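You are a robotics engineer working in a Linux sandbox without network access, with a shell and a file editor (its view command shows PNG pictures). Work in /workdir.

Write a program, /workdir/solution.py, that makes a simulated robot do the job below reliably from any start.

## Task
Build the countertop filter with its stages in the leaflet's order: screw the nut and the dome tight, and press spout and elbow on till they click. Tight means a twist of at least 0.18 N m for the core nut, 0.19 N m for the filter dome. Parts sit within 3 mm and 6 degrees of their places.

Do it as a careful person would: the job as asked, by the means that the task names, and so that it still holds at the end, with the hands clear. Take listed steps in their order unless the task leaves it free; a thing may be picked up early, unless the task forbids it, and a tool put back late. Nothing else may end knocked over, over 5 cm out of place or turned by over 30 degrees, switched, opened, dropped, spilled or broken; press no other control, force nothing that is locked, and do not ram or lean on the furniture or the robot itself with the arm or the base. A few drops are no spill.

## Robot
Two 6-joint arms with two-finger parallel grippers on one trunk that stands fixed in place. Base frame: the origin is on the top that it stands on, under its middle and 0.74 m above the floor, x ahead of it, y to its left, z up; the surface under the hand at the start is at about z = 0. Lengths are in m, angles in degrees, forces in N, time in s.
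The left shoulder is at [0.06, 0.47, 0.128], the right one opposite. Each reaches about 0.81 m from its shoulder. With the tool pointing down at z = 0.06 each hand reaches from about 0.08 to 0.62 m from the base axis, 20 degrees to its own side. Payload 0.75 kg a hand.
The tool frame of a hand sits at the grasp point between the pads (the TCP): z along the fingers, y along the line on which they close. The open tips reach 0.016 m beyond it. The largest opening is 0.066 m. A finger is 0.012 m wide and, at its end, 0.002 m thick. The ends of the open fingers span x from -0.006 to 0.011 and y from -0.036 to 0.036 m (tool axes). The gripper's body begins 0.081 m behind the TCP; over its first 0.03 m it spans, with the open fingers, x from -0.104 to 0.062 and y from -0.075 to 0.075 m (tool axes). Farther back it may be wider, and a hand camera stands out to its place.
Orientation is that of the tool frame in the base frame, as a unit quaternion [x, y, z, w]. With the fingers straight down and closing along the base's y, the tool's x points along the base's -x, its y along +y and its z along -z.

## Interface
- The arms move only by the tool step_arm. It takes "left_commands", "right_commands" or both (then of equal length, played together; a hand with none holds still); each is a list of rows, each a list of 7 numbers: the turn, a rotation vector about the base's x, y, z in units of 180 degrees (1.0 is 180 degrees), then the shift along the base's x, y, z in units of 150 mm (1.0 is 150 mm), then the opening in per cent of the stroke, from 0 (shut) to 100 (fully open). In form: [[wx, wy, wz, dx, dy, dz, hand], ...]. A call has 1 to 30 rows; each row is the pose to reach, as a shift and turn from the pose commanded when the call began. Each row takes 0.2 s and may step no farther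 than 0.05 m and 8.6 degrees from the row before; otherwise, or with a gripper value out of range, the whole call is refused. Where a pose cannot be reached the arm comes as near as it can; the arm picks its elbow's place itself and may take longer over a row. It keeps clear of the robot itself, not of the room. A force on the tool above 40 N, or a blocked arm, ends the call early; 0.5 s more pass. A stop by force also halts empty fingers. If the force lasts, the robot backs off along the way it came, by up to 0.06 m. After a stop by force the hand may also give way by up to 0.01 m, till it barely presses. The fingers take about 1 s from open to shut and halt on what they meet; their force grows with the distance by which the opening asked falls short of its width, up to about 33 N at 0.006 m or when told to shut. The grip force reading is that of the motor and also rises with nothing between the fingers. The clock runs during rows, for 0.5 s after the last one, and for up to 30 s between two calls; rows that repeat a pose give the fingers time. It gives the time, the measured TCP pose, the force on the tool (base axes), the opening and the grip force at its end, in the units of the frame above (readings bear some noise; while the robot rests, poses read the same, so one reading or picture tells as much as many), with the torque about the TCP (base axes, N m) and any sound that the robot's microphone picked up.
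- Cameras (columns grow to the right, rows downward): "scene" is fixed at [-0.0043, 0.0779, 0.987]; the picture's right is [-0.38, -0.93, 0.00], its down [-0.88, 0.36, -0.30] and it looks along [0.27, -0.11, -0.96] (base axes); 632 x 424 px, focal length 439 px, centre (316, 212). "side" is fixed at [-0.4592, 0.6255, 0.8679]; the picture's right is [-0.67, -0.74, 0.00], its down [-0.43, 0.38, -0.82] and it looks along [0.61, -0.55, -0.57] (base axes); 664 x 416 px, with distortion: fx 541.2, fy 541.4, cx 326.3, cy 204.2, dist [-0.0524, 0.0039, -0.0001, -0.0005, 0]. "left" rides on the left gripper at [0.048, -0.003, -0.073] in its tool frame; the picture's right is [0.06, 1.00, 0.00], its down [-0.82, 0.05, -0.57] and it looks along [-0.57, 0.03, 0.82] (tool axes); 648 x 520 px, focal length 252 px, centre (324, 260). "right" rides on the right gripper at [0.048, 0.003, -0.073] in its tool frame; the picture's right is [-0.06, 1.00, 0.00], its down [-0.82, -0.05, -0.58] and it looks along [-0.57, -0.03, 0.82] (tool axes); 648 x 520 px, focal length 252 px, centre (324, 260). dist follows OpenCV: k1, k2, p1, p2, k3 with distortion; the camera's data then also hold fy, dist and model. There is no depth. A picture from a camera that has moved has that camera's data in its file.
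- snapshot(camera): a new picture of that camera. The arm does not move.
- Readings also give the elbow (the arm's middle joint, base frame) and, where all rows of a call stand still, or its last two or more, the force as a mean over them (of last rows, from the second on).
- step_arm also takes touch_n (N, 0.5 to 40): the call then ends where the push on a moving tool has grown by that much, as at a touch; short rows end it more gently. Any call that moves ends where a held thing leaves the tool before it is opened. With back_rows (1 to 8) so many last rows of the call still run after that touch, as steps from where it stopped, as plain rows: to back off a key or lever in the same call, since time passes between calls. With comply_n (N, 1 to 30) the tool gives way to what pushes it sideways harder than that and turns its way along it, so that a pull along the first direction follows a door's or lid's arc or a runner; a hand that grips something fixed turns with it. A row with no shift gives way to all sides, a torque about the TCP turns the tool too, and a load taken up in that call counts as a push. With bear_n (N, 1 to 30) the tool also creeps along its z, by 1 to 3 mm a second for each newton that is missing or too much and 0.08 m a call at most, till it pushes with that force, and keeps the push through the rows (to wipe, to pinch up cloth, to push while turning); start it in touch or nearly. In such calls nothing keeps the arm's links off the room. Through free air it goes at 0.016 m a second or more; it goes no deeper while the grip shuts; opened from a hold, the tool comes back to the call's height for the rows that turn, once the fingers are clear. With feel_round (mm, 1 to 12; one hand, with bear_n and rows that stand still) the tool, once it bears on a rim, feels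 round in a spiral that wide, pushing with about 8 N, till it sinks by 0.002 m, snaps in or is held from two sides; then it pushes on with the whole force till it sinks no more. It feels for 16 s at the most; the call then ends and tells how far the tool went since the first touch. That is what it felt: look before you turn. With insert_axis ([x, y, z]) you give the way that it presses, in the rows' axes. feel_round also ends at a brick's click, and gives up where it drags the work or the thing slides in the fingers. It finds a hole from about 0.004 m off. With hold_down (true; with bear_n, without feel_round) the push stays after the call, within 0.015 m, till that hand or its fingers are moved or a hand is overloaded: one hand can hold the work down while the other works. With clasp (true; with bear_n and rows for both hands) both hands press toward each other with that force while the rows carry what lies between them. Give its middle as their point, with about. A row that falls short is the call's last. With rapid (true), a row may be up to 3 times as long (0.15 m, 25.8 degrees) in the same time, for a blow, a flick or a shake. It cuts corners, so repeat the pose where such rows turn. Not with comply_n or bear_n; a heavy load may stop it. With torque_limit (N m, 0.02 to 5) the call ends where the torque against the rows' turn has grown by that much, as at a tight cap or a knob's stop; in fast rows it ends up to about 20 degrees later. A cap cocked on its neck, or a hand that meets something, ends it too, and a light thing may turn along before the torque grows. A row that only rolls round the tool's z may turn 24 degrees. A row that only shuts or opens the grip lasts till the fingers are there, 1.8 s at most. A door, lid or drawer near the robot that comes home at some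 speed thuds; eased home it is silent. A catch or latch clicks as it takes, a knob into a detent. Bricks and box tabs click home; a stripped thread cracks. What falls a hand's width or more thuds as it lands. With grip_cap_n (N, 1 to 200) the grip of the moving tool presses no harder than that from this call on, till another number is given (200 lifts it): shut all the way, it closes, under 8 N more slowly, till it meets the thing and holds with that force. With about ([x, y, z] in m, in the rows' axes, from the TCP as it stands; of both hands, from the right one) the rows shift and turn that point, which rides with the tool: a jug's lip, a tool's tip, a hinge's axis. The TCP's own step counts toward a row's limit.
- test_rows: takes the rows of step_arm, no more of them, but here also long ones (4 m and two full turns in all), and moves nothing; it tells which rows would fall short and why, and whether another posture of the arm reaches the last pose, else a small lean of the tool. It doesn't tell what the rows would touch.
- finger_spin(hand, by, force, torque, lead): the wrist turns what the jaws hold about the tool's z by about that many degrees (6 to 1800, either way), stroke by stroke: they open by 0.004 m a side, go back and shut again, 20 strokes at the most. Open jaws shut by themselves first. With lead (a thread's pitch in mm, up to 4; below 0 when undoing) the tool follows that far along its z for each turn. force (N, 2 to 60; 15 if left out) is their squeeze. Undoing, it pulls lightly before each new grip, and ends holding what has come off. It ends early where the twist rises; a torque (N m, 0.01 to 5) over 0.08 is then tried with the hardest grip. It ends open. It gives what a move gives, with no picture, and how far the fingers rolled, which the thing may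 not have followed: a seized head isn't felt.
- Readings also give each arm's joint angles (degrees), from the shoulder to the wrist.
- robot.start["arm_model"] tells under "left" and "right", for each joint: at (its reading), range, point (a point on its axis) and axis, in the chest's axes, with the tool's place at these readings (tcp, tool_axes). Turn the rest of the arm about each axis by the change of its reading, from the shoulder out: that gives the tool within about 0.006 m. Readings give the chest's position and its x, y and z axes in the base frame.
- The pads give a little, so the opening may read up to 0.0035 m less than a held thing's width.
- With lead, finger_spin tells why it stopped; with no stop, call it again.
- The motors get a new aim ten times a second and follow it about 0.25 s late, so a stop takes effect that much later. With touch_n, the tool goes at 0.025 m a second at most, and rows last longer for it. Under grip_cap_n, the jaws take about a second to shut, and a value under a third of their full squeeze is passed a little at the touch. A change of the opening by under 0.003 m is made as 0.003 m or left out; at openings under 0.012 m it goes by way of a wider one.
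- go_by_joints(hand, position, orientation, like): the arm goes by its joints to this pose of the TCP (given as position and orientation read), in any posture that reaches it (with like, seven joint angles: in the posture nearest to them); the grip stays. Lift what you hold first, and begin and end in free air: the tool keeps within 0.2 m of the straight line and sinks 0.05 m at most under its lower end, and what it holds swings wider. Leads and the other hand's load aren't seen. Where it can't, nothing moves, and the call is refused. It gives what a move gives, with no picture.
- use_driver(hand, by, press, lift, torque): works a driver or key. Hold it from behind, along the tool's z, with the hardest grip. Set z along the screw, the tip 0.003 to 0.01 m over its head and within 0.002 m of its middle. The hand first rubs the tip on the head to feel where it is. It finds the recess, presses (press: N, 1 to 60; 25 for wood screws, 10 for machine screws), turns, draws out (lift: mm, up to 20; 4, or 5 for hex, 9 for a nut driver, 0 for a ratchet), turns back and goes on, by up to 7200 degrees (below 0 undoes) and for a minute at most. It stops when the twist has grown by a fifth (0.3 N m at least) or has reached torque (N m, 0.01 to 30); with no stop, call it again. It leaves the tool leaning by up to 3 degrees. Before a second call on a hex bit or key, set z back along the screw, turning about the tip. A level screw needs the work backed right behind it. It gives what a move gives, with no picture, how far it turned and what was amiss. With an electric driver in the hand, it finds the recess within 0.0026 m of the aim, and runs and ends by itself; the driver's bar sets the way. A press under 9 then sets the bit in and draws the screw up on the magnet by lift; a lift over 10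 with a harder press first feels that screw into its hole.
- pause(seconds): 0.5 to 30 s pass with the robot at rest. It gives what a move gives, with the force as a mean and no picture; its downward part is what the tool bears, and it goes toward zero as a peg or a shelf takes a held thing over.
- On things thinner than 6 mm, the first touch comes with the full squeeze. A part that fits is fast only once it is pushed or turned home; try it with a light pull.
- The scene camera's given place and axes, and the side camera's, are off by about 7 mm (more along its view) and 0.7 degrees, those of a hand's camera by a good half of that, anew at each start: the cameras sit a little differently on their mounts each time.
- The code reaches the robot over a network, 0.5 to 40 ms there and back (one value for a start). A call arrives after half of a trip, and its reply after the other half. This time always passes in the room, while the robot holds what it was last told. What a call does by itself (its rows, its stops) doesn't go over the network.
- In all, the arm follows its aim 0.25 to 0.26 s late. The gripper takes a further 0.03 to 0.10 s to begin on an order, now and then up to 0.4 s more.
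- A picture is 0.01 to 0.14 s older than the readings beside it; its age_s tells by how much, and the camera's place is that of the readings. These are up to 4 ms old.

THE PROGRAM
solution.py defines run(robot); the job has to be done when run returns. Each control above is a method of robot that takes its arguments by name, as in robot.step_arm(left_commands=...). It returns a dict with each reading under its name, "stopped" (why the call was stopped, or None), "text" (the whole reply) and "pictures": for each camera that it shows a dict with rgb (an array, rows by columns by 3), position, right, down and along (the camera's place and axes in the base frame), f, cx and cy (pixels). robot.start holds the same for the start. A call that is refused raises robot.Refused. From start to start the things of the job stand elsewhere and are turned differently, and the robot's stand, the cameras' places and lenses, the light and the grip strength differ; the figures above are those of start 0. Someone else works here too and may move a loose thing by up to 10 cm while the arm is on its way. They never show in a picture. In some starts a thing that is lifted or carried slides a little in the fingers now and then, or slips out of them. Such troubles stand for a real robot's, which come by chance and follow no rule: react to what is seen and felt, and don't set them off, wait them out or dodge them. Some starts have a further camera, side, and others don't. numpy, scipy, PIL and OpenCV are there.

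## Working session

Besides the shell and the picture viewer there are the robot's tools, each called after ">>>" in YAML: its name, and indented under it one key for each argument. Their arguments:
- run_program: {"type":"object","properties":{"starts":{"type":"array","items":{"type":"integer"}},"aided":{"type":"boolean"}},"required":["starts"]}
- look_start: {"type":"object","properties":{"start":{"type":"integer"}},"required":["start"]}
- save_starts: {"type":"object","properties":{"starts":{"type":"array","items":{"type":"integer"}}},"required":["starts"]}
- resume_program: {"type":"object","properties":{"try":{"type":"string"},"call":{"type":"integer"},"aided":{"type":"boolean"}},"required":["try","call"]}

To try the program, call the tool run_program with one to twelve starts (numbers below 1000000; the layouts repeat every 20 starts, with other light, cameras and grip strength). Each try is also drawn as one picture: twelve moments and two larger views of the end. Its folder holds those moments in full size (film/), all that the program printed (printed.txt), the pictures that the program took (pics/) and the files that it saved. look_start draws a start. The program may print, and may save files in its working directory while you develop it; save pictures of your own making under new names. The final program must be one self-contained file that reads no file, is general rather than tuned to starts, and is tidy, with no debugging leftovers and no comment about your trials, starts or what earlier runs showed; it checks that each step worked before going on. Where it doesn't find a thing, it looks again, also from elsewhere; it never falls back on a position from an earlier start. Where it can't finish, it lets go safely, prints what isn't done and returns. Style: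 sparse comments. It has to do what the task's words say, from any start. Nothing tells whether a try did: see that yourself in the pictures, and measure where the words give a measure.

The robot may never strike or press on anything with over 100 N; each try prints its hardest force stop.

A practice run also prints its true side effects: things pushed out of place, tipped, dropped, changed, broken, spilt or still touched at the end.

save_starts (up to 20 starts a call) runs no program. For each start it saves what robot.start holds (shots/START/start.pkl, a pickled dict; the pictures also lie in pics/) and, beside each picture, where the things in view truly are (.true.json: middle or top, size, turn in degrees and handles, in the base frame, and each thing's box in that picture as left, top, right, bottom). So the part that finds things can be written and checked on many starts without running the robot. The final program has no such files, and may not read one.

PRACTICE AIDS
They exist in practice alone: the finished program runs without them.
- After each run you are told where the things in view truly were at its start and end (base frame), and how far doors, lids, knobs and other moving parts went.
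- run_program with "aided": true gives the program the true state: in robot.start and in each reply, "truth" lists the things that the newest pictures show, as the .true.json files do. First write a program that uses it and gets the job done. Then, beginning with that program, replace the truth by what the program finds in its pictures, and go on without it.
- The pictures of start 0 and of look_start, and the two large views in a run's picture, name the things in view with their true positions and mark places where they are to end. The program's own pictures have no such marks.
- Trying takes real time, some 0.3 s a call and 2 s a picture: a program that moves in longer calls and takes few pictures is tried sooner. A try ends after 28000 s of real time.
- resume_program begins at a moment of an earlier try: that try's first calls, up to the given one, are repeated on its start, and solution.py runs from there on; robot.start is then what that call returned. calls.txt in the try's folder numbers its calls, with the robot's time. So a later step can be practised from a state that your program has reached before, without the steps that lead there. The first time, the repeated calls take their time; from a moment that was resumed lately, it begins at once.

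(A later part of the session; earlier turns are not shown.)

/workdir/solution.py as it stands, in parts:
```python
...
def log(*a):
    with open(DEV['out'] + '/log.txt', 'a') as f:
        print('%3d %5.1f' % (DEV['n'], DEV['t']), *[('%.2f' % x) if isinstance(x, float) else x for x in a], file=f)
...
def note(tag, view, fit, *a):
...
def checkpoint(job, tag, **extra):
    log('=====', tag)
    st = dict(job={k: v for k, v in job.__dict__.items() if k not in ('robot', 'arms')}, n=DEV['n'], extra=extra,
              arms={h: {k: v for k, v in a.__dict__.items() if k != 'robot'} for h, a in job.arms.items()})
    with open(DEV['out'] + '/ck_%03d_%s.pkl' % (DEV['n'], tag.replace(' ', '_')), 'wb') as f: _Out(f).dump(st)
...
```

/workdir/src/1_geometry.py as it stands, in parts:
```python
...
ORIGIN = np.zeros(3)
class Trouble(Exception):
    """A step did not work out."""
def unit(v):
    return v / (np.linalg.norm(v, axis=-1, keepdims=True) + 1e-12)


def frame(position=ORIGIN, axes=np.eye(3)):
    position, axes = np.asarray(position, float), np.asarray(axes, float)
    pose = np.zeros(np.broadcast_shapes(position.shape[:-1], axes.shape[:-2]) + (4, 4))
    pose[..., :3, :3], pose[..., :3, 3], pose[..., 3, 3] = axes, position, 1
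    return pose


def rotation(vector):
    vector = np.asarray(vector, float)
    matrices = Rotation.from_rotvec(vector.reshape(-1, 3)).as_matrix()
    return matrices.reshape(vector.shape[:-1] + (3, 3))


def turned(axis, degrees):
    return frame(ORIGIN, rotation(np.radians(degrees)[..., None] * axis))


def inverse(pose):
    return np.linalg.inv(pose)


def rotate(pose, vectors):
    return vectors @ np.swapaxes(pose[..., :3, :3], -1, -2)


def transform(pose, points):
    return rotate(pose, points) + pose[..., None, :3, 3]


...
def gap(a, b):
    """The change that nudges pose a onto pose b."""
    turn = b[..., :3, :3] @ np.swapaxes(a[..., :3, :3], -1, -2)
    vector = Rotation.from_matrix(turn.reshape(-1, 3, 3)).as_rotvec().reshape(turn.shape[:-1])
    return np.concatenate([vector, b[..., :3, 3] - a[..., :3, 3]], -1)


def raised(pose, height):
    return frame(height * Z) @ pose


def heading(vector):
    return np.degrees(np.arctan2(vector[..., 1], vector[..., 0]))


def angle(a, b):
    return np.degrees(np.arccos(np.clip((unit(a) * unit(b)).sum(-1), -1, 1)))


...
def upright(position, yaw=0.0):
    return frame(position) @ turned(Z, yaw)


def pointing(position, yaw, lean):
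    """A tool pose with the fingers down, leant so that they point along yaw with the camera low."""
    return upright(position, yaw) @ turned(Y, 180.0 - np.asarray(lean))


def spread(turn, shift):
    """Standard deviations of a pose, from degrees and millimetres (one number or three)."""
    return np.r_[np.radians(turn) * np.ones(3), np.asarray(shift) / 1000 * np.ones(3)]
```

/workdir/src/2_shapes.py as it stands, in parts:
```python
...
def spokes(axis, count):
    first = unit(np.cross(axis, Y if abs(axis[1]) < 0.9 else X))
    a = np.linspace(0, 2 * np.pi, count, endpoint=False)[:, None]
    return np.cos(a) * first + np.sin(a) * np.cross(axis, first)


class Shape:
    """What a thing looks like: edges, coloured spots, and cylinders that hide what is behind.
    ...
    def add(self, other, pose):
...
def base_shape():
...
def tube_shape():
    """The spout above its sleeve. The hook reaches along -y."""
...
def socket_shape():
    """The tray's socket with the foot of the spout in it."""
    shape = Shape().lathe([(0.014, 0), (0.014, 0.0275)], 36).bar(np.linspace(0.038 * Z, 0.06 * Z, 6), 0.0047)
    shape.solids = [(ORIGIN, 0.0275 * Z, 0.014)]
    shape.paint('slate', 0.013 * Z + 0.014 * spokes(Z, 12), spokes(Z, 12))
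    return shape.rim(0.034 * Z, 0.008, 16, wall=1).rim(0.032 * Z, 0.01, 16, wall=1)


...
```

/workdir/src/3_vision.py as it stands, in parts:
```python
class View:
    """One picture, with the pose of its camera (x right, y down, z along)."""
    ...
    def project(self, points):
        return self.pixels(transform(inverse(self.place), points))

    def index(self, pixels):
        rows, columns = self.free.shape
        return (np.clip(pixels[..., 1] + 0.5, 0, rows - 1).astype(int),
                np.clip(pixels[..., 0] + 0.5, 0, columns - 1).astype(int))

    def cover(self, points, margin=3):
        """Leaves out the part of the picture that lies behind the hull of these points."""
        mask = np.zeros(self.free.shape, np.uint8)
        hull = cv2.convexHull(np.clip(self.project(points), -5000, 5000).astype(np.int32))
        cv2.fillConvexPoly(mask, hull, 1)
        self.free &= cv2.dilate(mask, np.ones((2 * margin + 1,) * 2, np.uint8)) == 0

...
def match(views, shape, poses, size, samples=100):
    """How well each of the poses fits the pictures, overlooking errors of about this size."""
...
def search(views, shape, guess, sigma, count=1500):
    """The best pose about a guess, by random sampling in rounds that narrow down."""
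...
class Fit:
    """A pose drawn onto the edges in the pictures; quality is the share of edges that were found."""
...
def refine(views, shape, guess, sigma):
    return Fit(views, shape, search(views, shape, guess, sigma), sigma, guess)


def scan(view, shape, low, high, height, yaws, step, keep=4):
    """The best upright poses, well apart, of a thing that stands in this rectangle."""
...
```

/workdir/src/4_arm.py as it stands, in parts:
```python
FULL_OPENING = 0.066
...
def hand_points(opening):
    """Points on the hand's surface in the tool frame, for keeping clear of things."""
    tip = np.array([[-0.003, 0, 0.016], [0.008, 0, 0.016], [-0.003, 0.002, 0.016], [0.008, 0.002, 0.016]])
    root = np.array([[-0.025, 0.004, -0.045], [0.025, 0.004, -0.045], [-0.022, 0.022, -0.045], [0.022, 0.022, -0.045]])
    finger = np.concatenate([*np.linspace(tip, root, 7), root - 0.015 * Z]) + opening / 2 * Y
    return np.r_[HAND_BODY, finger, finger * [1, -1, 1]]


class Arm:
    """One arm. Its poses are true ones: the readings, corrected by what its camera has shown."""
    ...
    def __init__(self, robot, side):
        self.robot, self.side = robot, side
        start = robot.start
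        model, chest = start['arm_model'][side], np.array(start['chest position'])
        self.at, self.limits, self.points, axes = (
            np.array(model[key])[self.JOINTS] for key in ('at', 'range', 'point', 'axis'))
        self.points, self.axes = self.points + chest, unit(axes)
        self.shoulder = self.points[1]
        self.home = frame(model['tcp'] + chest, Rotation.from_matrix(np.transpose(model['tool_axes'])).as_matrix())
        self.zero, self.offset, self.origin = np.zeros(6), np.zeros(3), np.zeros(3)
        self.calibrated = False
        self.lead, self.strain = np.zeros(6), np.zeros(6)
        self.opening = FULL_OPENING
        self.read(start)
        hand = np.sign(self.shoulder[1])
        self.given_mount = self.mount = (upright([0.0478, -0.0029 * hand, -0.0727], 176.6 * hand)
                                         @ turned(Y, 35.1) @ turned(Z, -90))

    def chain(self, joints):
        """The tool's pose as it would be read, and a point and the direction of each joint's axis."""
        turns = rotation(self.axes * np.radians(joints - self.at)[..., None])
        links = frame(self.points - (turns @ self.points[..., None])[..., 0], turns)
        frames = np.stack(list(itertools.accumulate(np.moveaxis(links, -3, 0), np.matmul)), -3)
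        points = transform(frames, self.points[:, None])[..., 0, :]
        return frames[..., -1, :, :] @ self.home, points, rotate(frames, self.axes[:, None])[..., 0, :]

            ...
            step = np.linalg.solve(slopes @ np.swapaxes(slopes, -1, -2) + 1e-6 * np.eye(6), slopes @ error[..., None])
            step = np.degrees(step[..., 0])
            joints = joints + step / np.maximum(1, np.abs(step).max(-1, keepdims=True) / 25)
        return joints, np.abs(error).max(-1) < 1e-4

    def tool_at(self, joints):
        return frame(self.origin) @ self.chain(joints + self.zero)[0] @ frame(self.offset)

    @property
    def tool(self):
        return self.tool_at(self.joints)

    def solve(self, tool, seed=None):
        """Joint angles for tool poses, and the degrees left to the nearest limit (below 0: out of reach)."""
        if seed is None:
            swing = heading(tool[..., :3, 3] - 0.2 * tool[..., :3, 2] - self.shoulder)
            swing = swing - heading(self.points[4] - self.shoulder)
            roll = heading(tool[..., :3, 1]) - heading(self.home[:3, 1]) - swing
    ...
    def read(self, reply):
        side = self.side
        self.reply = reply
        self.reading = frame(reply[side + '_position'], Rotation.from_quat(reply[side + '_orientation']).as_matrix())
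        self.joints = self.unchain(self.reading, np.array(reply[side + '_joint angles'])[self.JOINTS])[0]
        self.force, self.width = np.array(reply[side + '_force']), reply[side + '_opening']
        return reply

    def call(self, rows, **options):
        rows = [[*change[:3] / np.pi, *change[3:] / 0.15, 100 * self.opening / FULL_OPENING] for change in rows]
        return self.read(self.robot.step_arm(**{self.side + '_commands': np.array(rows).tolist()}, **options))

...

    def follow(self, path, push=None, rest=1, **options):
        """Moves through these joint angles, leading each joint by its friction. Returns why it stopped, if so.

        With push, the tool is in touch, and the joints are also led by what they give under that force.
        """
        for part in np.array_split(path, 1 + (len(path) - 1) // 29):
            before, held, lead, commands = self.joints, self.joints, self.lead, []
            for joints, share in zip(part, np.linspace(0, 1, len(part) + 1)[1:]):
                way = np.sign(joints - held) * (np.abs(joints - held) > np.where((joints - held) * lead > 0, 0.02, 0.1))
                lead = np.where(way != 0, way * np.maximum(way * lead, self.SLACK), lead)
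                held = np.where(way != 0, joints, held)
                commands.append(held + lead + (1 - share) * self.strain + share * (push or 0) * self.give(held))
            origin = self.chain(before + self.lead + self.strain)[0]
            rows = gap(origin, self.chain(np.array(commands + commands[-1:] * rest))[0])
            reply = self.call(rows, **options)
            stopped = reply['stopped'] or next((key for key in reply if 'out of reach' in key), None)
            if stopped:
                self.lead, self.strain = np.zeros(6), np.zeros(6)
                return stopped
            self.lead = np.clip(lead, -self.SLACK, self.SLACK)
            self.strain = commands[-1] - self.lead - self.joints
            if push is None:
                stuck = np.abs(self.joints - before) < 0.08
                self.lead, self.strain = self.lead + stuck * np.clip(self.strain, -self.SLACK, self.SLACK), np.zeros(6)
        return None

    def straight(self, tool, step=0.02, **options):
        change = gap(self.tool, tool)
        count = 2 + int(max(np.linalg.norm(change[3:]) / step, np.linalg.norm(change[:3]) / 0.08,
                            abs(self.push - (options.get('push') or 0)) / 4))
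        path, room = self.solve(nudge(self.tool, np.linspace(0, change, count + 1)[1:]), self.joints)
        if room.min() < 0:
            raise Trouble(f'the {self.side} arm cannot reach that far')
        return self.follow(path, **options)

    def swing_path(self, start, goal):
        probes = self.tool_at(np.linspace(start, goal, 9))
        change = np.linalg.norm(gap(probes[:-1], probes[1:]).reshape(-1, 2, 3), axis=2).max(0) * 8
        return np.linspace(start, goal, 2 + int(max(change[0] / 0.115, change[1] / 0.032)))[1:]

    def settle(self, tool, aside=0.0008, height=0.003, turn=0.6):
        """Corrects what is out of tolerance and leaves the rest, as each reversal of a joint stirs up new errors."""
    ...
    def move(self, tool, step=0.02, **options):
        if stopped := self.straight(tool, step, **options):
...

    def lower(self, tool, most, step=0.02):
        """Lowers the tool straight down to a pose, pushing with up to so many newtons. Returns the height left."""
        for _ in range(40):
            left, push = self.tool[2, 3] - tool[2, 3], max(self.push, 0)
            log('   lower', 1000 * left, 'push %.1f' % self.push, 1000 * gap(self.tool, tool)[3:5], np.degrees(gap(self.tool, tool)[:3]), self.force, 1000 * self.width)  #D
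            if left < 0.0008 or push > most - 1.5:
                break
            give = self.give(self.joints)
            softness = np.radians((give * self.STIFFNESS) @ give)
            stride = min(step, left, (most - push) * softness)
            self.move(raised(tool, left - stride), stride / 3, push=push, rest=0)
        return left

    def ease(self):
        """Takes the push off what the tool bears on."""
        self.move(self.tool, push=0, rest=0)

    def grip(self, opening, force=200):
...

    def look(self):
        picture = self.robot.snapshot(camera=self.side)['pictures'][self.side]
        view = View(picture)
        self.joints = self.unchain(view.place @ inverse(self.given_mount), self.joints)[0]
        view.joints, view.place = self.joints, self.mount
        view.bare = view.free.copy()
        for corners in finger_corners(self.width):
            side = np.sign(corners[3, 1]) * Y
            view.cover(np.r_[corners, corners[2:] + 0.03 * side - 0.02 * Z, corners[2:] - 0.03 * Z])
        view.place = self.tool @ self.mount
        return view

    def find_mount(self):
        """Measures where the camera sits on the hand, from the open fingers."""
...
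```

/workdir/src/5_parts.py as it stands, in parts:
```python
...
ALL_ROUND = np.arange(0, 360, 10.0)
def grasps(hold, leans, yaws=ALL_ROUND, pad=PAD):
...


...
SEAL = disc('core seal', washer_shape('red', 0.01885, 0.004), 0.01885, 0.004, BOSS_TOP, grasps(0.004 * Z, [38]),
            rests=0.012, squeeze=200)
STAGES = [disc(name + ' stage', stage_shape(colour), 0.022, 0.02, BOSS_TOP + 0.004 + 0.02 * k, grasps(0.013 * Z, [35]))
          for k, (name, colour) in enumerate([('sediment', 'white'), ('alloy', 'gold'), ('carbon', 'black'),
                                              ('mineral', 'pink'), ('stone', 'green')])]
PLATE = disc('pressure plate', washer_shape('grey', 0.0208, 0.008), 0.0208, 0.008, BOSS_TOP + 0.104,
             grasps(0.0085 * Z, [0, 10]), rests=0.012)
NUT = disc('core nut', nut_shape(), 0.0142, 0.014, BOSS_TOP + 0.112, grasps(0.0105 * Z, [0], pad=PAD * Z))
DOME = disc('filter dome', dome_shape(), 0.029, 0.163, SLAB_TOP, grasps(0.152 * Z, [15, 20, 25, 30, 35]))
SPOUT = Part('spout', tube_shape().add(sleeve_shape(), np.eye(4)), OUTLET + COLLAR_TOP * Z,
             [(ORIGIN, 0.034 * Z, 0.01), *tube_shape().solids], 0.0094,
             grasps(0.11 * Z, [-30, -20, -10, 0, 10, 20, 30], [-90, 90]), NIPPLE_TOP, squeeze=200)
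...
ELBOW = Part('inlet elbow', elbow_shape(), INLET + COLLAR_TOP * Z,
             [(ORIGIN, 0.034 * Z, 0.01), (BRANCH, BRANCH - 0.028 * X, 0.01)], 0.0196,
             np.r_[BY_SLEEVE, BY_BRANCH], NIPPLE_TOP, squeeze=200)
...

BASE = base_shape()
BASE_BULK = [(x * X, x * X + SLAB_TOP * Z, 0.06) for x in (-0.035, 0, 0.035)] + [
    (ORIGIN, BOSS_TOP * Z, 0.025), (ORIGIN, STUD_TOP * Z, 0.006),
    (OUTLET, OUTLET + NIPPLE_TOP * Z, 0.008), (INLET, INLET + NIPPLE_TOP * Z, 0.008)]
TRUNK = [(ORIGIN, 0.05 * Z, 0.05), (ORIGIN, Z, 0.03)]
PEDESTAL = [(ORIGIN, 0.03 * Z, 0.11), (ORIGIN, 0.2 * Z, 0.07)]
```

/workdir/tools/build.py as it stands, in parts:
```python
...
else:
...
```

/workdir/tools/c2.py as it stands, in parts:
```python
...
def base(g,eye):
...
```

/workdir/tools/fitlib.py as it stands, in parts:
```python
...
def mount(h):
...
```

View /workdir/v/a.png

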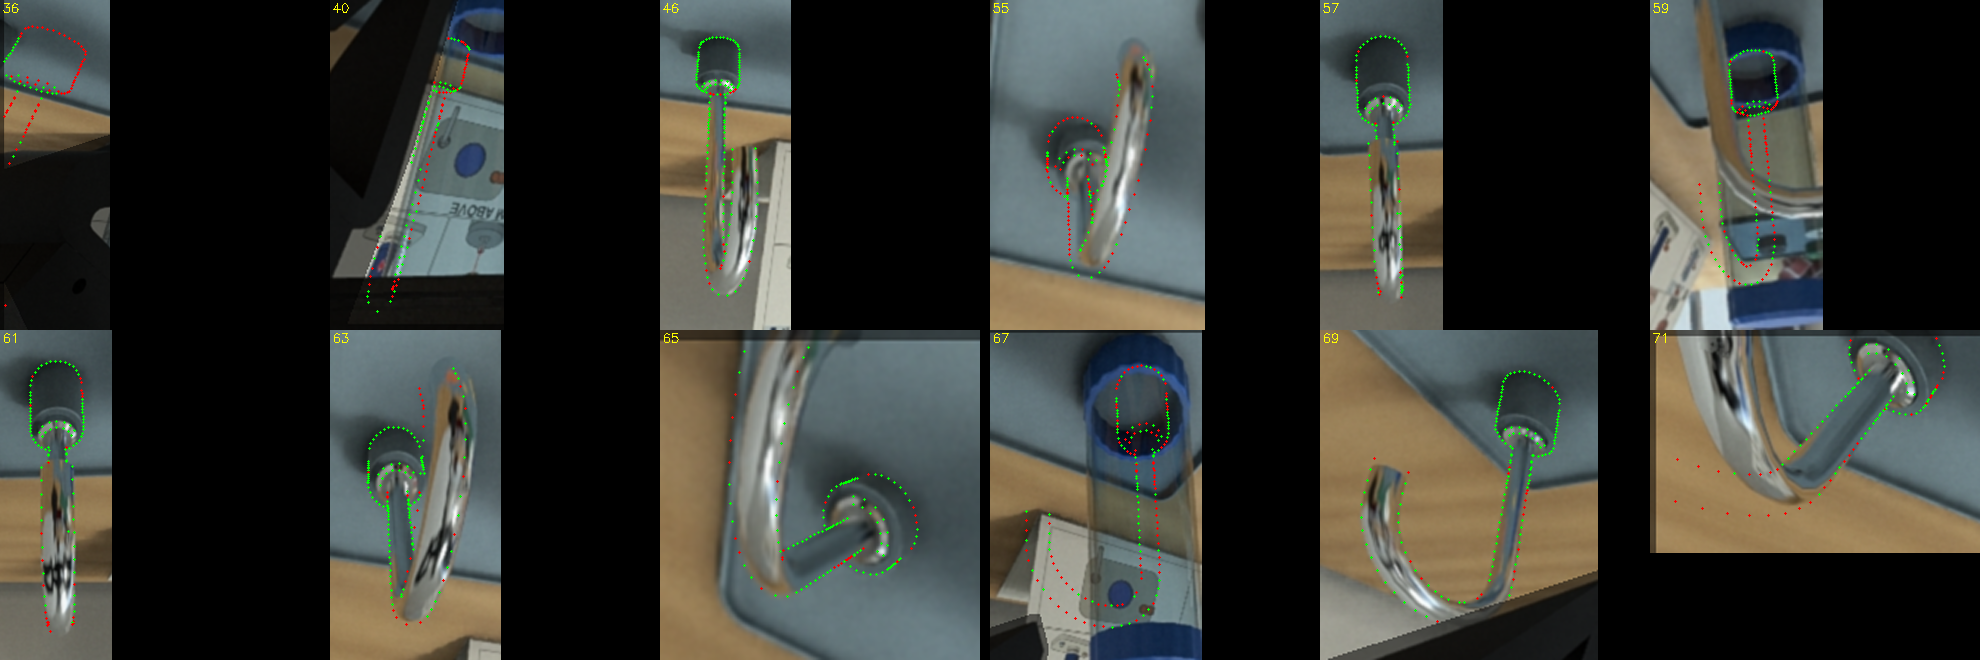

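```bash
cd /workdir; python3 - <<'E'
p='src/4_arm.py'; s=open(p).read()
s=s.replace("self.lead, self.strain = np.zeros(6), np.zeros(6)\n        self.opening","self.lead, self.push, self.clicked = np.zeros(6), 0.0, False\n        self.opening")
a=s.index("    @property\n    def push"); b=s.index("    def straight(")
s=s[:a]+'''    def follow(self, path, push=None, rest=1, **options):
        """Moves through these joint angles, leading each joint by its friction. Returns why it stopped, if so.

        With push, the joints are also led by what they give under that force, and how far they
        are held back tells the force with which the tool then pushes down.
        """
        for part in np.array_split(path, 1 + (len(path) - 1) // 29):
            before, held, lead, commands = self.joints, self.joints, self.lead, []
            for joints, load in zip(part, np.linspace(self.push, push or 0, len(part) + 1)[1:]):
                way = np.sign(joints - held) * (np.abs(joints - held) > np.where((joints - held) * lead > 0, 0.02, 0.1))
                lead = np.where(way != 0, way * np.maximum(way * lead, self.SLACK), lead)
                held = np.where(way != 0, joints, held)
                commands.append(held + lead + load * self.give(held))
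            origin = self.chain(before + self.lead + self.push * self.give(before))[0]
            reply = self.call(gap(origin, self.chain(np.array(commands + commands[-1:] * rest))[0]), **options)
            if stopped := reply['stopped'] or next((key for key in reply if 'out of reach' in key), None):
                self.lead, self.push = np.zeros(6), 0.0
                return stopped
            self.lead, give = np.clip(lead, -self.SLACK, self.SLACK), self.give(self.joints)
            behind = commands[-1] - self.lead - self.joints
            felt = (behind * self.STIFFNESS) @ give / ((give * self.STIFFNESS) @ give)
            self.felt = felt  #D
            self.push = felt if push is not None and felt > 2 else 0.0
            stuck = np.abs(self.joints - before) < 0.08
            self.lead = self.lead + stuck * np.clip(behind - self.push * give, -self.SLACK, self.SLACK)
        return None

'''+s[b:]
a=s.index("    def lower("); b=s.index("    def ease(")
s=s[:a]+'''    def lower(self, tool, most, step=0.02):
        """Lowers the tool straight down to a pose, pushing with up to so many newtons. Returns the height left."""
        before = np.inf
        for _ in range(40):
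            left = self.tool[2, 3] - tool[2, 3]
            log('   lower', 1000 * left, 'push %.1f' % getattr(self, 'felt', 0), 1000 * gap(self.tool, tool)[3:5], np.degrees(gap(self.tool, tool)[:3]), self.force, 1000 * self.width)  #D
            if left < 0.0008 or self.push > most - 1.5 or before - 0.0003 < left < 0.004 or self.clicked:
                break
            give = self.give(self.joints)
            softness = np.radians((give * self.STIFFNESS) @ give)
            stride, before = min(step, left, (most - self.push) * softness), left
            self.move(raised(tool, left - stride), stride / 2.5, push=self.push, rest=0)
        return left

'''+s[b:]
s=s.replace("""        self.force, self.width = np.array(reply[side + '_force']), reply[side + '_opening']
""","""        self.force, self.width = np.array(reply[side + '_force']), reply[side + '_opening']
        self.clicked |= 'click' in reply['text']
""")
s=s.replace("""    def look(self):""","""    def spin(self, **options):
        reply = self.read(self.robot.finger_spin(hand=self.side, **options))
        self.opening = self.width
        return reply

    def look(self):""")
open(p,'w').write(s)
E
cat > src/6_job.py <<'E'


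def placed(solids, pose):
    return [(*transform(pose, np.array([a, b])), radius) for a, b, radius in solids]


def distance(points, solids):
    """The least distance of each set of points from these cylinders."""
    least = np.full(points.shape[:-2], np.inf)
    for a, b, radius in solids:
        axis, length = unit(b - a), np.linalg.norm(b - a)
        along = (points - a) @ axis
        aside = np.sqrt(np.maximum(((points - a) ** 2).sum(-1) - along ** 2, 0)) - radius
        beyond = np.abs(along - length / 2) - length / 2
        apart = np.hypot(np.maximum(aside, 0), np.maximum(beyond, 0)) + np.minimum(np.maximum(aside, beyond), 0)
        least = np.minimum(least, apart.min(-1))
    return least


def levelled(pose):
    return upright(pose[:3, 3], heading(pose[:, 0]))


def mask(view, solids):
    for a, b, radius in solids:
        view.cover(np.concatenate([end + radius * spokes(unit(b - a), 16) for end in (a, b)]))


class Bench:
    """What is where on the table, and how the arms get about among it."""

    def __init__(self, robot):
        self.robot = robot
        self.arms = {side: Arm(robot, side) for side in ('left', 'right')}
        self.base, self.places, self.built = None, {}, []
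        self.held, self.grasp = None, None
        self.fixtures = TRUNK + [solid for arm in self.arms.values()
                                 for solid in placed(PEDESTAL, frame(arm.shoulder * [1, 1, 0]))]
        self.far = 0.45

    def obstacles(self, without=None):
        solids = list(self.fixtures)
        if self.base is not None:
            solids += placed(BASE_BULK, self.base)
        for part, pose in [*self.places.items(), *((part, self.base @ part.seat) for part in self.built)]:
            if part is not without:
                solids += placed(part.bulk, pose)
        return solids

    def clearance(self, tools, points, without=None):
        """How far points on the hand keep from things, the table, and the leaflet that leans behind them."""
        points = transform(tools, points)
        height = points[..., 2]
        behind = np.maximum(self.far + 0.4 * height - points[..., 0], height - 0.28)
        return np.minimum(distance(points, self.obstacles(without)), np.minimum(behind, height).min(-1))

    def cost(self, arm, tools, opening=FULL_OPENING, without=None, lift=0.0):
        """How awkward tool poses are that the hand comes down to from so high."""
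        joints, room = arm.solve(tools)
        room = np.minimum(room, arm.solve(raised(tools, lift), joints)[1])
        clear = np.full(room.shape, -1.0)
        if (room > 2).any():
            clear[room > 2] = self.clearance(tools[room > 2], hand_points(opening), without)
        cost = np.abs(joints[..., 3]) / 60 + np.abs(joints[..., 5]) / 200 + np.maximum(25 - room, 0) / 10
        return cost + 200 * np.maximum(0.012 - clear, 0) + 2000 * np.maximum(-clear, 0)

    def travel(self, arm, tool, without=None):
        """Goes to a pose by the lowest way that keeps clear of things."""
        points = hand_points(max(arm.width, arm.opening))
        if self.held:
            points = np.r_[points, transform(self.grasp, self.held.points)]
        start, best = arm.tool, (-np.inf, None)
        ends = self.clearance(np.array([start, tool]), points, without)
        for lift, slant in itertools.product(np.arange(0, 0.28, 0.03), (0, 1)):
            level = min(start[2, 3], tool[2, 3]) + lift
            legs = []
            for end in (start, tool):
                rise = max(level - end[2, 3], 0) * (Z - slant * end[:3, 2] * [1, 1, 0] / max(-end[2, 2], 0.5))
                legs.append(arm.solve(frame(np.linspace(ORIGIN, rise, 2 + int(np.linalg.norm(rise) / 0.03))) @ end))
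            if min(legs[0][1][1:].min(), legs[1][1].min()) < 0:
                continue
            path = np.r_[legs[0][0][1:], arm.swing_path(legs[0][0][-1], legs[1][0][-1]), legs[1][0][-2::-1]]
            path = path[np.abs(np.diff(path, axis=0, prepend=arm.joints[None])).max(1) > 0.01]
            if not len(path):
                return
            tools = arm.tool_at(path)
            away = np.linalg.norm(tools[:, None, :3, 3] - [start[:3, 3], tool[:3, 3]], axis=2)
            wanted = np.minimum(0.025, (ends - 0.004 + 0.15 * away).min(1))
            margin = (self.clearance(tools, points, without) - wanted).min()
            if margin > best[0]:
                best = margin, path
            if margin > 0:
                break
        log('travel', arm.side, 1000 * tool[:3, 3], 'lift', lift, slant, 'margin %.1f' % (1000 * best[0]), 1000 * ends)  #D
        if best[0] < -0.015:
            raise Trouble(f'the {arm.side} arm finds no clear way')
        if stopped := arm.follow(best[1]):
            raise Trouble(f'the {arm.side} arm was stopped on its way: {stopped}')

    def park(self, arm):
        self.travel(arm, pointing(arm.shoulder + [0.14, 0.04 * np.sign(arm.shoulder[1]), 0.16], 0, 0))

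    def look_at(self, arm, target, side, lean, reach, roll=0):
        """Takes a picture with the target in its free part, from about so many degrees to the side."""
        aside = np.array([0, -15, 15, -30, 30.0])
        tools = pointing(ORIGIN, heading(target - arm.shoulder) + side + aside, lean) @ turned(Z, roll)
        sight = arm.mount[:3, 3] + reach * rotate(arm.mount, unit(np.array([0, -0.42, 1])))
        tools = frame(target - rotate(tools, sight)) @ tools
        cost = self.cost(arm, tools) + np.abs(aside) / 30
        if cost.min() > 10:
            raise Trouble(f'the {arm.side} arm finds no place to look from')
        self.travel(arm, tools[cost.argmin()])
        return arm.look()
E
cat > src/7_sight.py <<'E'


class Scene(Bench):
    """Finds things in the pictures."""

    def assembly(self):
        shape = Shape().add(BASE, np.eye(4))
        for part in self.built:
            shape.add(part.shape, part.seat)
        return shape

    def survey(self):
        for arm in self.arms.values():
            self.park(arm)
        view = View(self.robot.snapshot(camera='scene')['pictures']['scene'])
        low, high = (0.08, -0.55), (0.55, 0.55)
        self.base = scan(view, BASE, low, high, 0, np.arange(0, 360, 10), 0.005)[0][1]
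        mask(view, placed(BASE_BULK, self.base))
        for part in (DOME, *STAGES, ELBOW, SEAL, NUT, PLATE):
            found = scan(view, part.shape, low, high, part.rests, [0] if part.round else np.arange(0, 360, 45), 0.003)
            self.places[part] = found[0][1]
            mask(view, placed(part.bulk, found[0][1]))
            log(part.name, 1000 * found[0][1][:2, 3], [round(float(s), 2) for s, _ in found])  #D
        self.far = max(pose[0, 3] for pose in self.places.values()) + 0.07

    def calibrate(self, arm):
        arm.opening = FULL_OPENING
        arm.find_mount()
        shape, place, sightings = self.assembly(), self.base[:3, 3], []
        for side, lean, reach, roll in ((0, 15, 0.31, 0), (0, 15, 0.29, 60), (0, 15, 0.29, -60), (45, 30, 0.26, 20),
                                        (-45, 30, 0.26, -20), (0, 45, 0.22, 0), (0, 25, 0.25, 0)):
            try:
                view = self.look_at(arm, place + 0.03 * Z, side, lean, reach, roll)
            except Trouble as trouble:
                log(trouble)  #D
                continue
            rough = spread((3, 3, 5), (20, 20, 8)) if len(sightings) < 3 else spread(1.2, 5)
            fit = Fit([view], shape, search([view], shape, self.base, rough, 4000), spread(4, 20))
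            note('base', view, fit)  #D
            if fit.quality > 0.5:
                sightings.append((view, fit))
                self.base, misfits = arm.calibrate(sightings, place)
        arm.calibrated = True

    def see_base(self, view, sigma=spread((0.3, 0.3, 1.5), (3, 3, 1))):
        fit = refine([view], self.assembly(), self.base, sigma)
        note('base', view, fit, 'moved', 1000 * gap(self.base, fit.pose)[3:])  #D
        if fit.quality > 0.5 and fit.count > 40:
            self.base = levelled(fit.pose)
        return fit

    def see_held(self, arm, view):
        part, guess = self.held, arm.tool @ self.grasp
        fit = Fit([view], part.shape, search([view], part.shape, guess, spread(3, 2)), spread(5, 5), guess)
        note('held', view, fit, 'moved', 1000 * gap(guess, fit.pose)[3:], np.degrees(gap(guess, fit.pose)[:3]))  #D
        self.grasp = inverse(arm.tool) @ fit.pose
        mask(view, placed(part.bulk, fit.pose))
        return fit

    def spot(self, view, part, reach):
        """Looks for a loose part within reach of where it was. Returns whether it is there."""
        centre, yaws = self.places[part][:2, 3], [0] if part.round else np.arange(0, 360, 15)
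        for _, pose in scan(view, part.shape, centre - reach, centre + reach, part.rests, yaws, 0.003, 2):
            fit = refine([view], part.shape, pose, spread((0.5, 0.5, 0.01 if part.round else 8), (3, 3, 2)))
            note('spot ' + part.name, view, fit)  #D
            if fit.quality > 0.6 and fit.colour > 0.25:
                self.places[part] = levelled(fit.pose)
                return True
        return False

    def spot_spout(self, view, centre):
        leans = frame(ORIGIN, rotation(np.radians(1.7) * np.r_[[ORIGIN], spokes(Z, 10)]))
        turns = (leans[:, None] @ turned(Z, np.arange(0, 360, 3.0))).reshape(-1, 4, 4)
        for _, pose in scan(view, SOCKET, centre - 0.16, centre + 0.16, SPOUT.rests, [0], 0.003, 3):
            foot = refine([view], SOCKET, pose, spread((0.3, 0.3, 0.01), (3, 3, 1)))
            if foot.quality > 0.6:
                poses = upright(foot.pose[:3, 3]) @ turns
                poses = poses[np.argsort(-match([view], SPOUT.shape, poses, 0.0015, 200))[:8]]
                fit = max((Fit([view], SOCKETED, pose, spread((1, 1, 3), 1)) for pose in poses), key=lambda f: f.quality)
                note('spot spout', view, fit)  #D
                if fit.quality > 0.77 and fit.count > 115:
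                    self.places[SPOUT] = fit.pose
                    return True
        return False

    def find_spout(self, arm):
        """The spout is too thin for the scene camera, and stands among the parts that go on last."""
        centre = np.mean([self.places[part][:3, 3] for part in (PLATE, NUT, DOME, ELBOW) if part in self.places], axis=0)
        for side, lean in ((-25, 30), (25, 30), (-50, 35), (0, 20), (50, 35)):
            if self.spot_spout(self.look_at(arm, centre + 0.06 * Z, side, lean, 0.32), centre[:2]):
                return
        raise Trouble('the spout is not to be seen')

    def inspect(self, arm, part):
        """Looks over the part and its neighbours before the hand goes down among them."""
        arm.opening = FULL_OPENING
        target = self.places[part][:3, 3]
        view = self.look_at(arm, target + part.height / 3 * Z, 0, 15, 0.27 + part.height / 4)
        for other, pose in list(self.places.items()):
            shown = view.free[view.index(view.project(pose[:3, 3] + other.height / 3 * Z))]
            if other is not SPOUT and (other is part or shown and np.linalg.norm(pose[:3, 3] - target) < 0.2):
                if not (self.spot(view, other, 0.018) or self.spot(view, other, 0.13)) and other is part:
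                    raise Trouble(f'the {part.name} is not where it was')
E
cat > src/8_work.py <<'E'


TIP = np.array([0.008, 0, 0.016])
SHOULDER = 0.148


class Job(Scene):
    def plan(self, arm, part):
        """The grasp that suits both the part's place and its seat."""
        there = self.cost(arm, self.base @ part.seat @ part.grasps, part.width + 0.01, part, part.entry + 0.015 - part.level)
        cost = self.cost(arm, self.places[part] @ part.grasps, part.width + 0.02, part, 0.05) + part.drawbacks
        cost += there.min(1, keepdims=True) if part.round else there
        log('plan', part.name, np.unravel_index(cost.argmin(), cost.shape), cost.min())  #D
        return part.grasps.reshape(-1, 4, 4)[cost.argmin()]

    def pick(self, arm, part):
        self.inspect(arm, part)
        grasp = self.plan(arm, part)
        arm.opening = min(part.width + 0.022, FULL_OPENING)
        hover = max(0.022, part.height + 0.008 - transform(grasp, TIP)[2])
        for _ in range(3):
            guess = self.places[part]
            self.travel(arm, raised(guess @ grasp, hover))
            view = arm.look()
            shape, sigma = SOCKETED if part is SPOUT else part.shape, spread((1, 1, 0.01 if part.round else 4), 3)
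            fit = refine([view], shape, guess, sigma)
            note(part.name, view, fit, 'moved', 1000 * gap(guess, fit.pose)[3:])  #D
            if fit.quality < 0.55:
                raise Trouble(f'the {part.name} is not where it was')
            self.places[part] = fit.pose if part is SPOUT else levelled(fit.pose)
            if np.linalg.norm(gap(guess, fit.pose)[3:]) < 0.006:
                break
        goal = self.places[part] @ grasp
        arm.settle(raised(goal, hover - 0.008), 0.001, 0.004)
        if arm.lower(goal, 10, 0.012) > 0.004:
            raise Trouble(f'the fingers are held up above the {part.name}')
        arm.settle(goal, 0.001, 0.002, 1)
        arm.grip(0, part.squeeze)
        log('gripped', 1000 * arm.width, arm.reply[arm.side + '_gripper_force'])  #D
        self.held, self.grasp = part, inverse(arm.tool) @ self.places.pop(part)
        arm.move(raised(arm.tool, 0.045 if part is SPOUT else 0.025), 0.01, rest=0)

    def over(self, level, yaw):
        """The tool pose that holds the part over its seat at this height; a round one with the hand along yaw."""
        part, tool = self.held, inverse(self.grasp)
        if part.round:
            tool = turned(Z, yaw + 90 - heading(tool[:, 1]) - heading(self.base[:, 0])) @ tool
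        return raised(self.base @ part.seat @ tool, level - part.level)

    def misplaced(self, arm):
        """How far the held part is beside its seat's axis, how high it is above the base, and how much it leans."""
        pose = inverse(self.base) @ arm.tool @ self.grasp
        return np.linalg.norm(pose[:2, 3] - self.held.seat[:2, 3]), pose[2, 3], angle(pose[:3, 2], Z)

    def see_both(self, arm):
        view = arm.look()
        self.see_held(arm, view)
        self.see_base(view)
        log('   misplaced', np.array(self.misplaced(arm)) * [1000, 1000, 1])  #D

    def centre(self, arm, level, yaw, within):
        for _ in range(4):
            arm.settle(self.over(level, yaw), min(within, 0.0008), 0.002)
            self.see_both(arm)
            aside, _, lean = self.misplaced(arm)
            if aside < within and lean < 1.5:
                break

    def approach(self, arm, within):
        """Brings the held part just above what it goes over. Returns the hand's yaw there."""
        part = self.held
        tools = self.over(part.level, ALL_ROUND if part.round else 0).reshape(-1, 4, 4)
        yaw = ALL_ROUND[self.cost(arm, tools, part.width + 0.01, part, part.entry + 0.015 - part.level).argmin()]
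        tool = self.over(part.entry + 0.015, yaw)
        away = unit(rotate(tool, arm.mount[:3, 3]) * [1, 1, 0]) if part.round else unit(rotate(self.base, part.seat[:3, 3] * [1, 1, 0]))
        self.travel(arm, frame((0.05 if part is DOME else 0.02) * away) @ tool)
        self.see_both(arm)
        self.centre(arm, part.entry + 0.006, yaw, within)
        return yaw

    def release(self, arm):
        arm.ease()
        arm.grip(min(self.held.width + 0.012, FULL_OPENING))
        self.places[self.held], self.held = arm.tool @ self.grasp, None

    def back_off(self, arm, length=0.05):
        arm.move(arm.tool @ frame(-length * Z), 0.015)

    def check_seat(self, arm, part):
        """How far the part is above its seat, in a new picture."""
        view = arm.look()
        seen = view.free.copy()
        mask(view, placed(part.bulk, self.base @ part.seat))
        self.see_base(view)
        view.free = seen
        seat = self.base @ part.seat
        fit = refine([view], part.shape, seat, spread((1.5, 1.5, 0.01 if part.round else 4), (1, 1, 3)))
        note('seated', view, fit, 'off', 1000 * gap(seat, fit.pose)[3:], np.degrees(gap(seat, fit.pose)[:3]))  #D
        self.places.pop(part)
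        self.built.append(part)

    def slide_on(self, arm, part):
        yaw = self.approach(arm, 0.0012)
        checkpoint(self, part.name + ' above', yaw=yaw)  #D
        arm.lower(self.over(part.level + 0.0005, yaw), 12, 0.025)
        self.see_both(arm)
        self.release(arm)
        self.back_off(arm)
        self.check_seat(arm, part)

    def push_on(self, arm, part):
        """The seal is a snug fit: it has to meet the core's shoulder squarely."""
        yaw = self.approach(arm, 0.0012)
        checkpoint(self, part.name + ' above', yaw=yaw)  #D
        for attempt in range(3):
            self.centre(arm, SHOULDER + 0.005, yaw, 0.0006)
            for most in (7, 14, 22, 32):
                arm.lower(self.over(SHOULDER - 0.014, yaw), most, 0.008)
                self.see_both(arm)
                aside, level, lean = self.misplaced(arm)
                if level < SHOULDER - 0.008 or lean > 4 or aside > 0.002:
                    break
            if level < SHOULDER - 0.008:
                break
        else:
            raise Trouble('the seal does not go onto the core')
        self.release(arm)
        checkpoint(self, part.name + ' on', yaw=yaw)  #D
        tool = pointing(self.base[:3, 3], yaw, 38) @ frame(-TIP)
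        top = self.places[part][2, 3] - self.base[2, 3] + 0.004
        arm.settle(raised(tool, top + 0.008), 0.002)
        arm.grip(0.02)
        arm.lower(raised(tool, part.level + 0.004 - 0.008), 32, 0.012)
        arm.ease()
        arm.move(raised(arm.tool, 0.012))
        self.back_off(arm)
        self.check_seat(arm, part)


def run(robot):
    job = Job(robot)
    job.survey()
    left, right = job.arms['left'], job.arms['right']
    job.calibrate(left)
    for part in [SEAL] + STAGES:
        checkpoint(job, part.name)
        job.pick(left, part)
        (job.push_on if part is SEAL else job.slide_on)(left, part)
    job.park(left)
    job.calibrate(right)
    job.find_spout(right)
    checkpoint(job, 'plate')
    job.pick(right, PLATE)
    job.slide_on(right, PLATE)
    checkpoint(job, 'nut')
E
python3 - <<'E'
p='/workdir/src/5_parts.py'; s=open(p).read()
s=s.replace("BASE = base_shape()\n","BASE, SOCKET = base_shape(), socket_shape()\nSOCKETED = tube_shape().add(SOCKET, np.eye(4))\n")
open(p,'w').write(s)
E
python3 tools/build.py; grep -l -i "click\|sound" runs/*/log.txt runs/*/printed.txt; cat tools/sim.py | head -40
```

```text
1219 lines
# crude dry run: ideal robot, pictures are stale; only to catch exceptions
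exec(open('/workdir/tools/dev.py').read())
```

>>> run_program:
  starts: [0]

```text
start 0: the program crashed; ended at 47 s after 20 calls; force stops 0; side effects: none; picture: runs/017_start0/film.png
truly, at the start (base frame, m): filter base middle [0.24, -0.061, 0.082], turned 132.0 degrees; core seal middle [0.297, 0.189, 0.014], turned 87.0 degrees; sediment stage middle [0.344, 0.121, 0.014], turned 87.0 degrees; alloy stage middle [0.261, 0.256, 0.014], turned 87.0 degrees; carbon stage middle [0.417, 0.182, 0.014], turned 87.0 degrees; mineral stage middle [0.254, 0.126, 0.014], turned 87.0 degrees; stone stage middle [0.351, 0.251, 0.014], turned 87.0 degrees; pressure plate middle [0.216, -0.244, 0.016], turned 93.0 degrees; core nut middle [0.219, -0.309, 0.011], turned -87.0 degrees; filter dome middle [0.371, -0.251, 0.086], turned -87.0 degrees; spout middle [0.349, -0.362, 0.075], turned -87.0 degrees; inlet elbow middle [0.258, -0.373, 0.021], turned -87.0 degrees; stage tray middle [0.342, 0.186, 0.007], turned -93.0 degrees; countertop filter leaflet middle [0.595, -0.055, 0.133], turned -90.0 degrees; dome tray middle [0.304, -0.304, 0.016], turned -87.0 degrees; red tea towel middle [0.336, 0.425, 0.022], its own corners [[0.377, 0.407, 0.001], [0.431, 0.338, 0.044], [0.276, 0.401, 0.001], [0.337, 0.542, 0.001]], 21% lying open
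truly, at the end (base frame, m): filter base middle [0.24, -0.061, 0.082], turned 132.0 degrees; core seal middle [0.297, 0.189, 0.014], turned 87.0 degrees; sediment stage middle [0.344, 0.121, 0.014], turned 87.0 degrees; alloy stage middle [0.261, 0.256, 0.014], turned 87.0 degrees; carbon stage middle [0.417, 0.182, 0.014], turned 87.0 degrees; mineral stage middle [0.254, 0.126, 0.014], turned 87.0 degrees; stone stage middle [0.351, 0.251, 0.014], turned 87.0 degrees; pressure plate middle [0.216, -0.244, 0.016], turned 93.0 degrees; core nut middle [0.219, -0.309, 0.011], turned -87.0 degrees; filter dome middle [0.371, -0.251, 0.086], turned -87.0 degrees; spout middle [0.349, -0.362, 0.075], turned -87.0 degrees; inlet elbow middle [0.258, -0.373, 0.021], turned -87.0 degrees; stage tray middle [0.342, 0.186, 0.007], turned -93.0 degrees; red tea towel middle [0.336, 0.425, 0.022], its own corners [[0.377, 0.407, 0.001], [0.431, 0.338, 0.044], [0.276, 0.401, 0.001], [0.337, 0.542, 0.001]], 21% lying open; dome tray middle [0.304, -0.304, 0.016], turned -87.0 degrees; countertop filter leaflet middle [0.595, -0.055, 0.133], turned -90.0 degrees
Traceback (most recent call last):
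  File "solution.py", line 1217, in run
    try: _run(Recorder(robot))
         ~~~~^^^^^^^^^^^^^^^^^
  File "solution.py", line 1147, in run
    job.pick(left, part)
    ~~~~~~~~^^^^^^^^^^^^
  File "solution.py", line 1020, in pick
    hover = max(0.022, part.height + 0.008 - transform(grasp, TIP)[2])
                                             ~~~~~~~~~~~~~~~~~~~~~^^^
IndexError: index 2 is out of bounds for axis 0 with size 1
```

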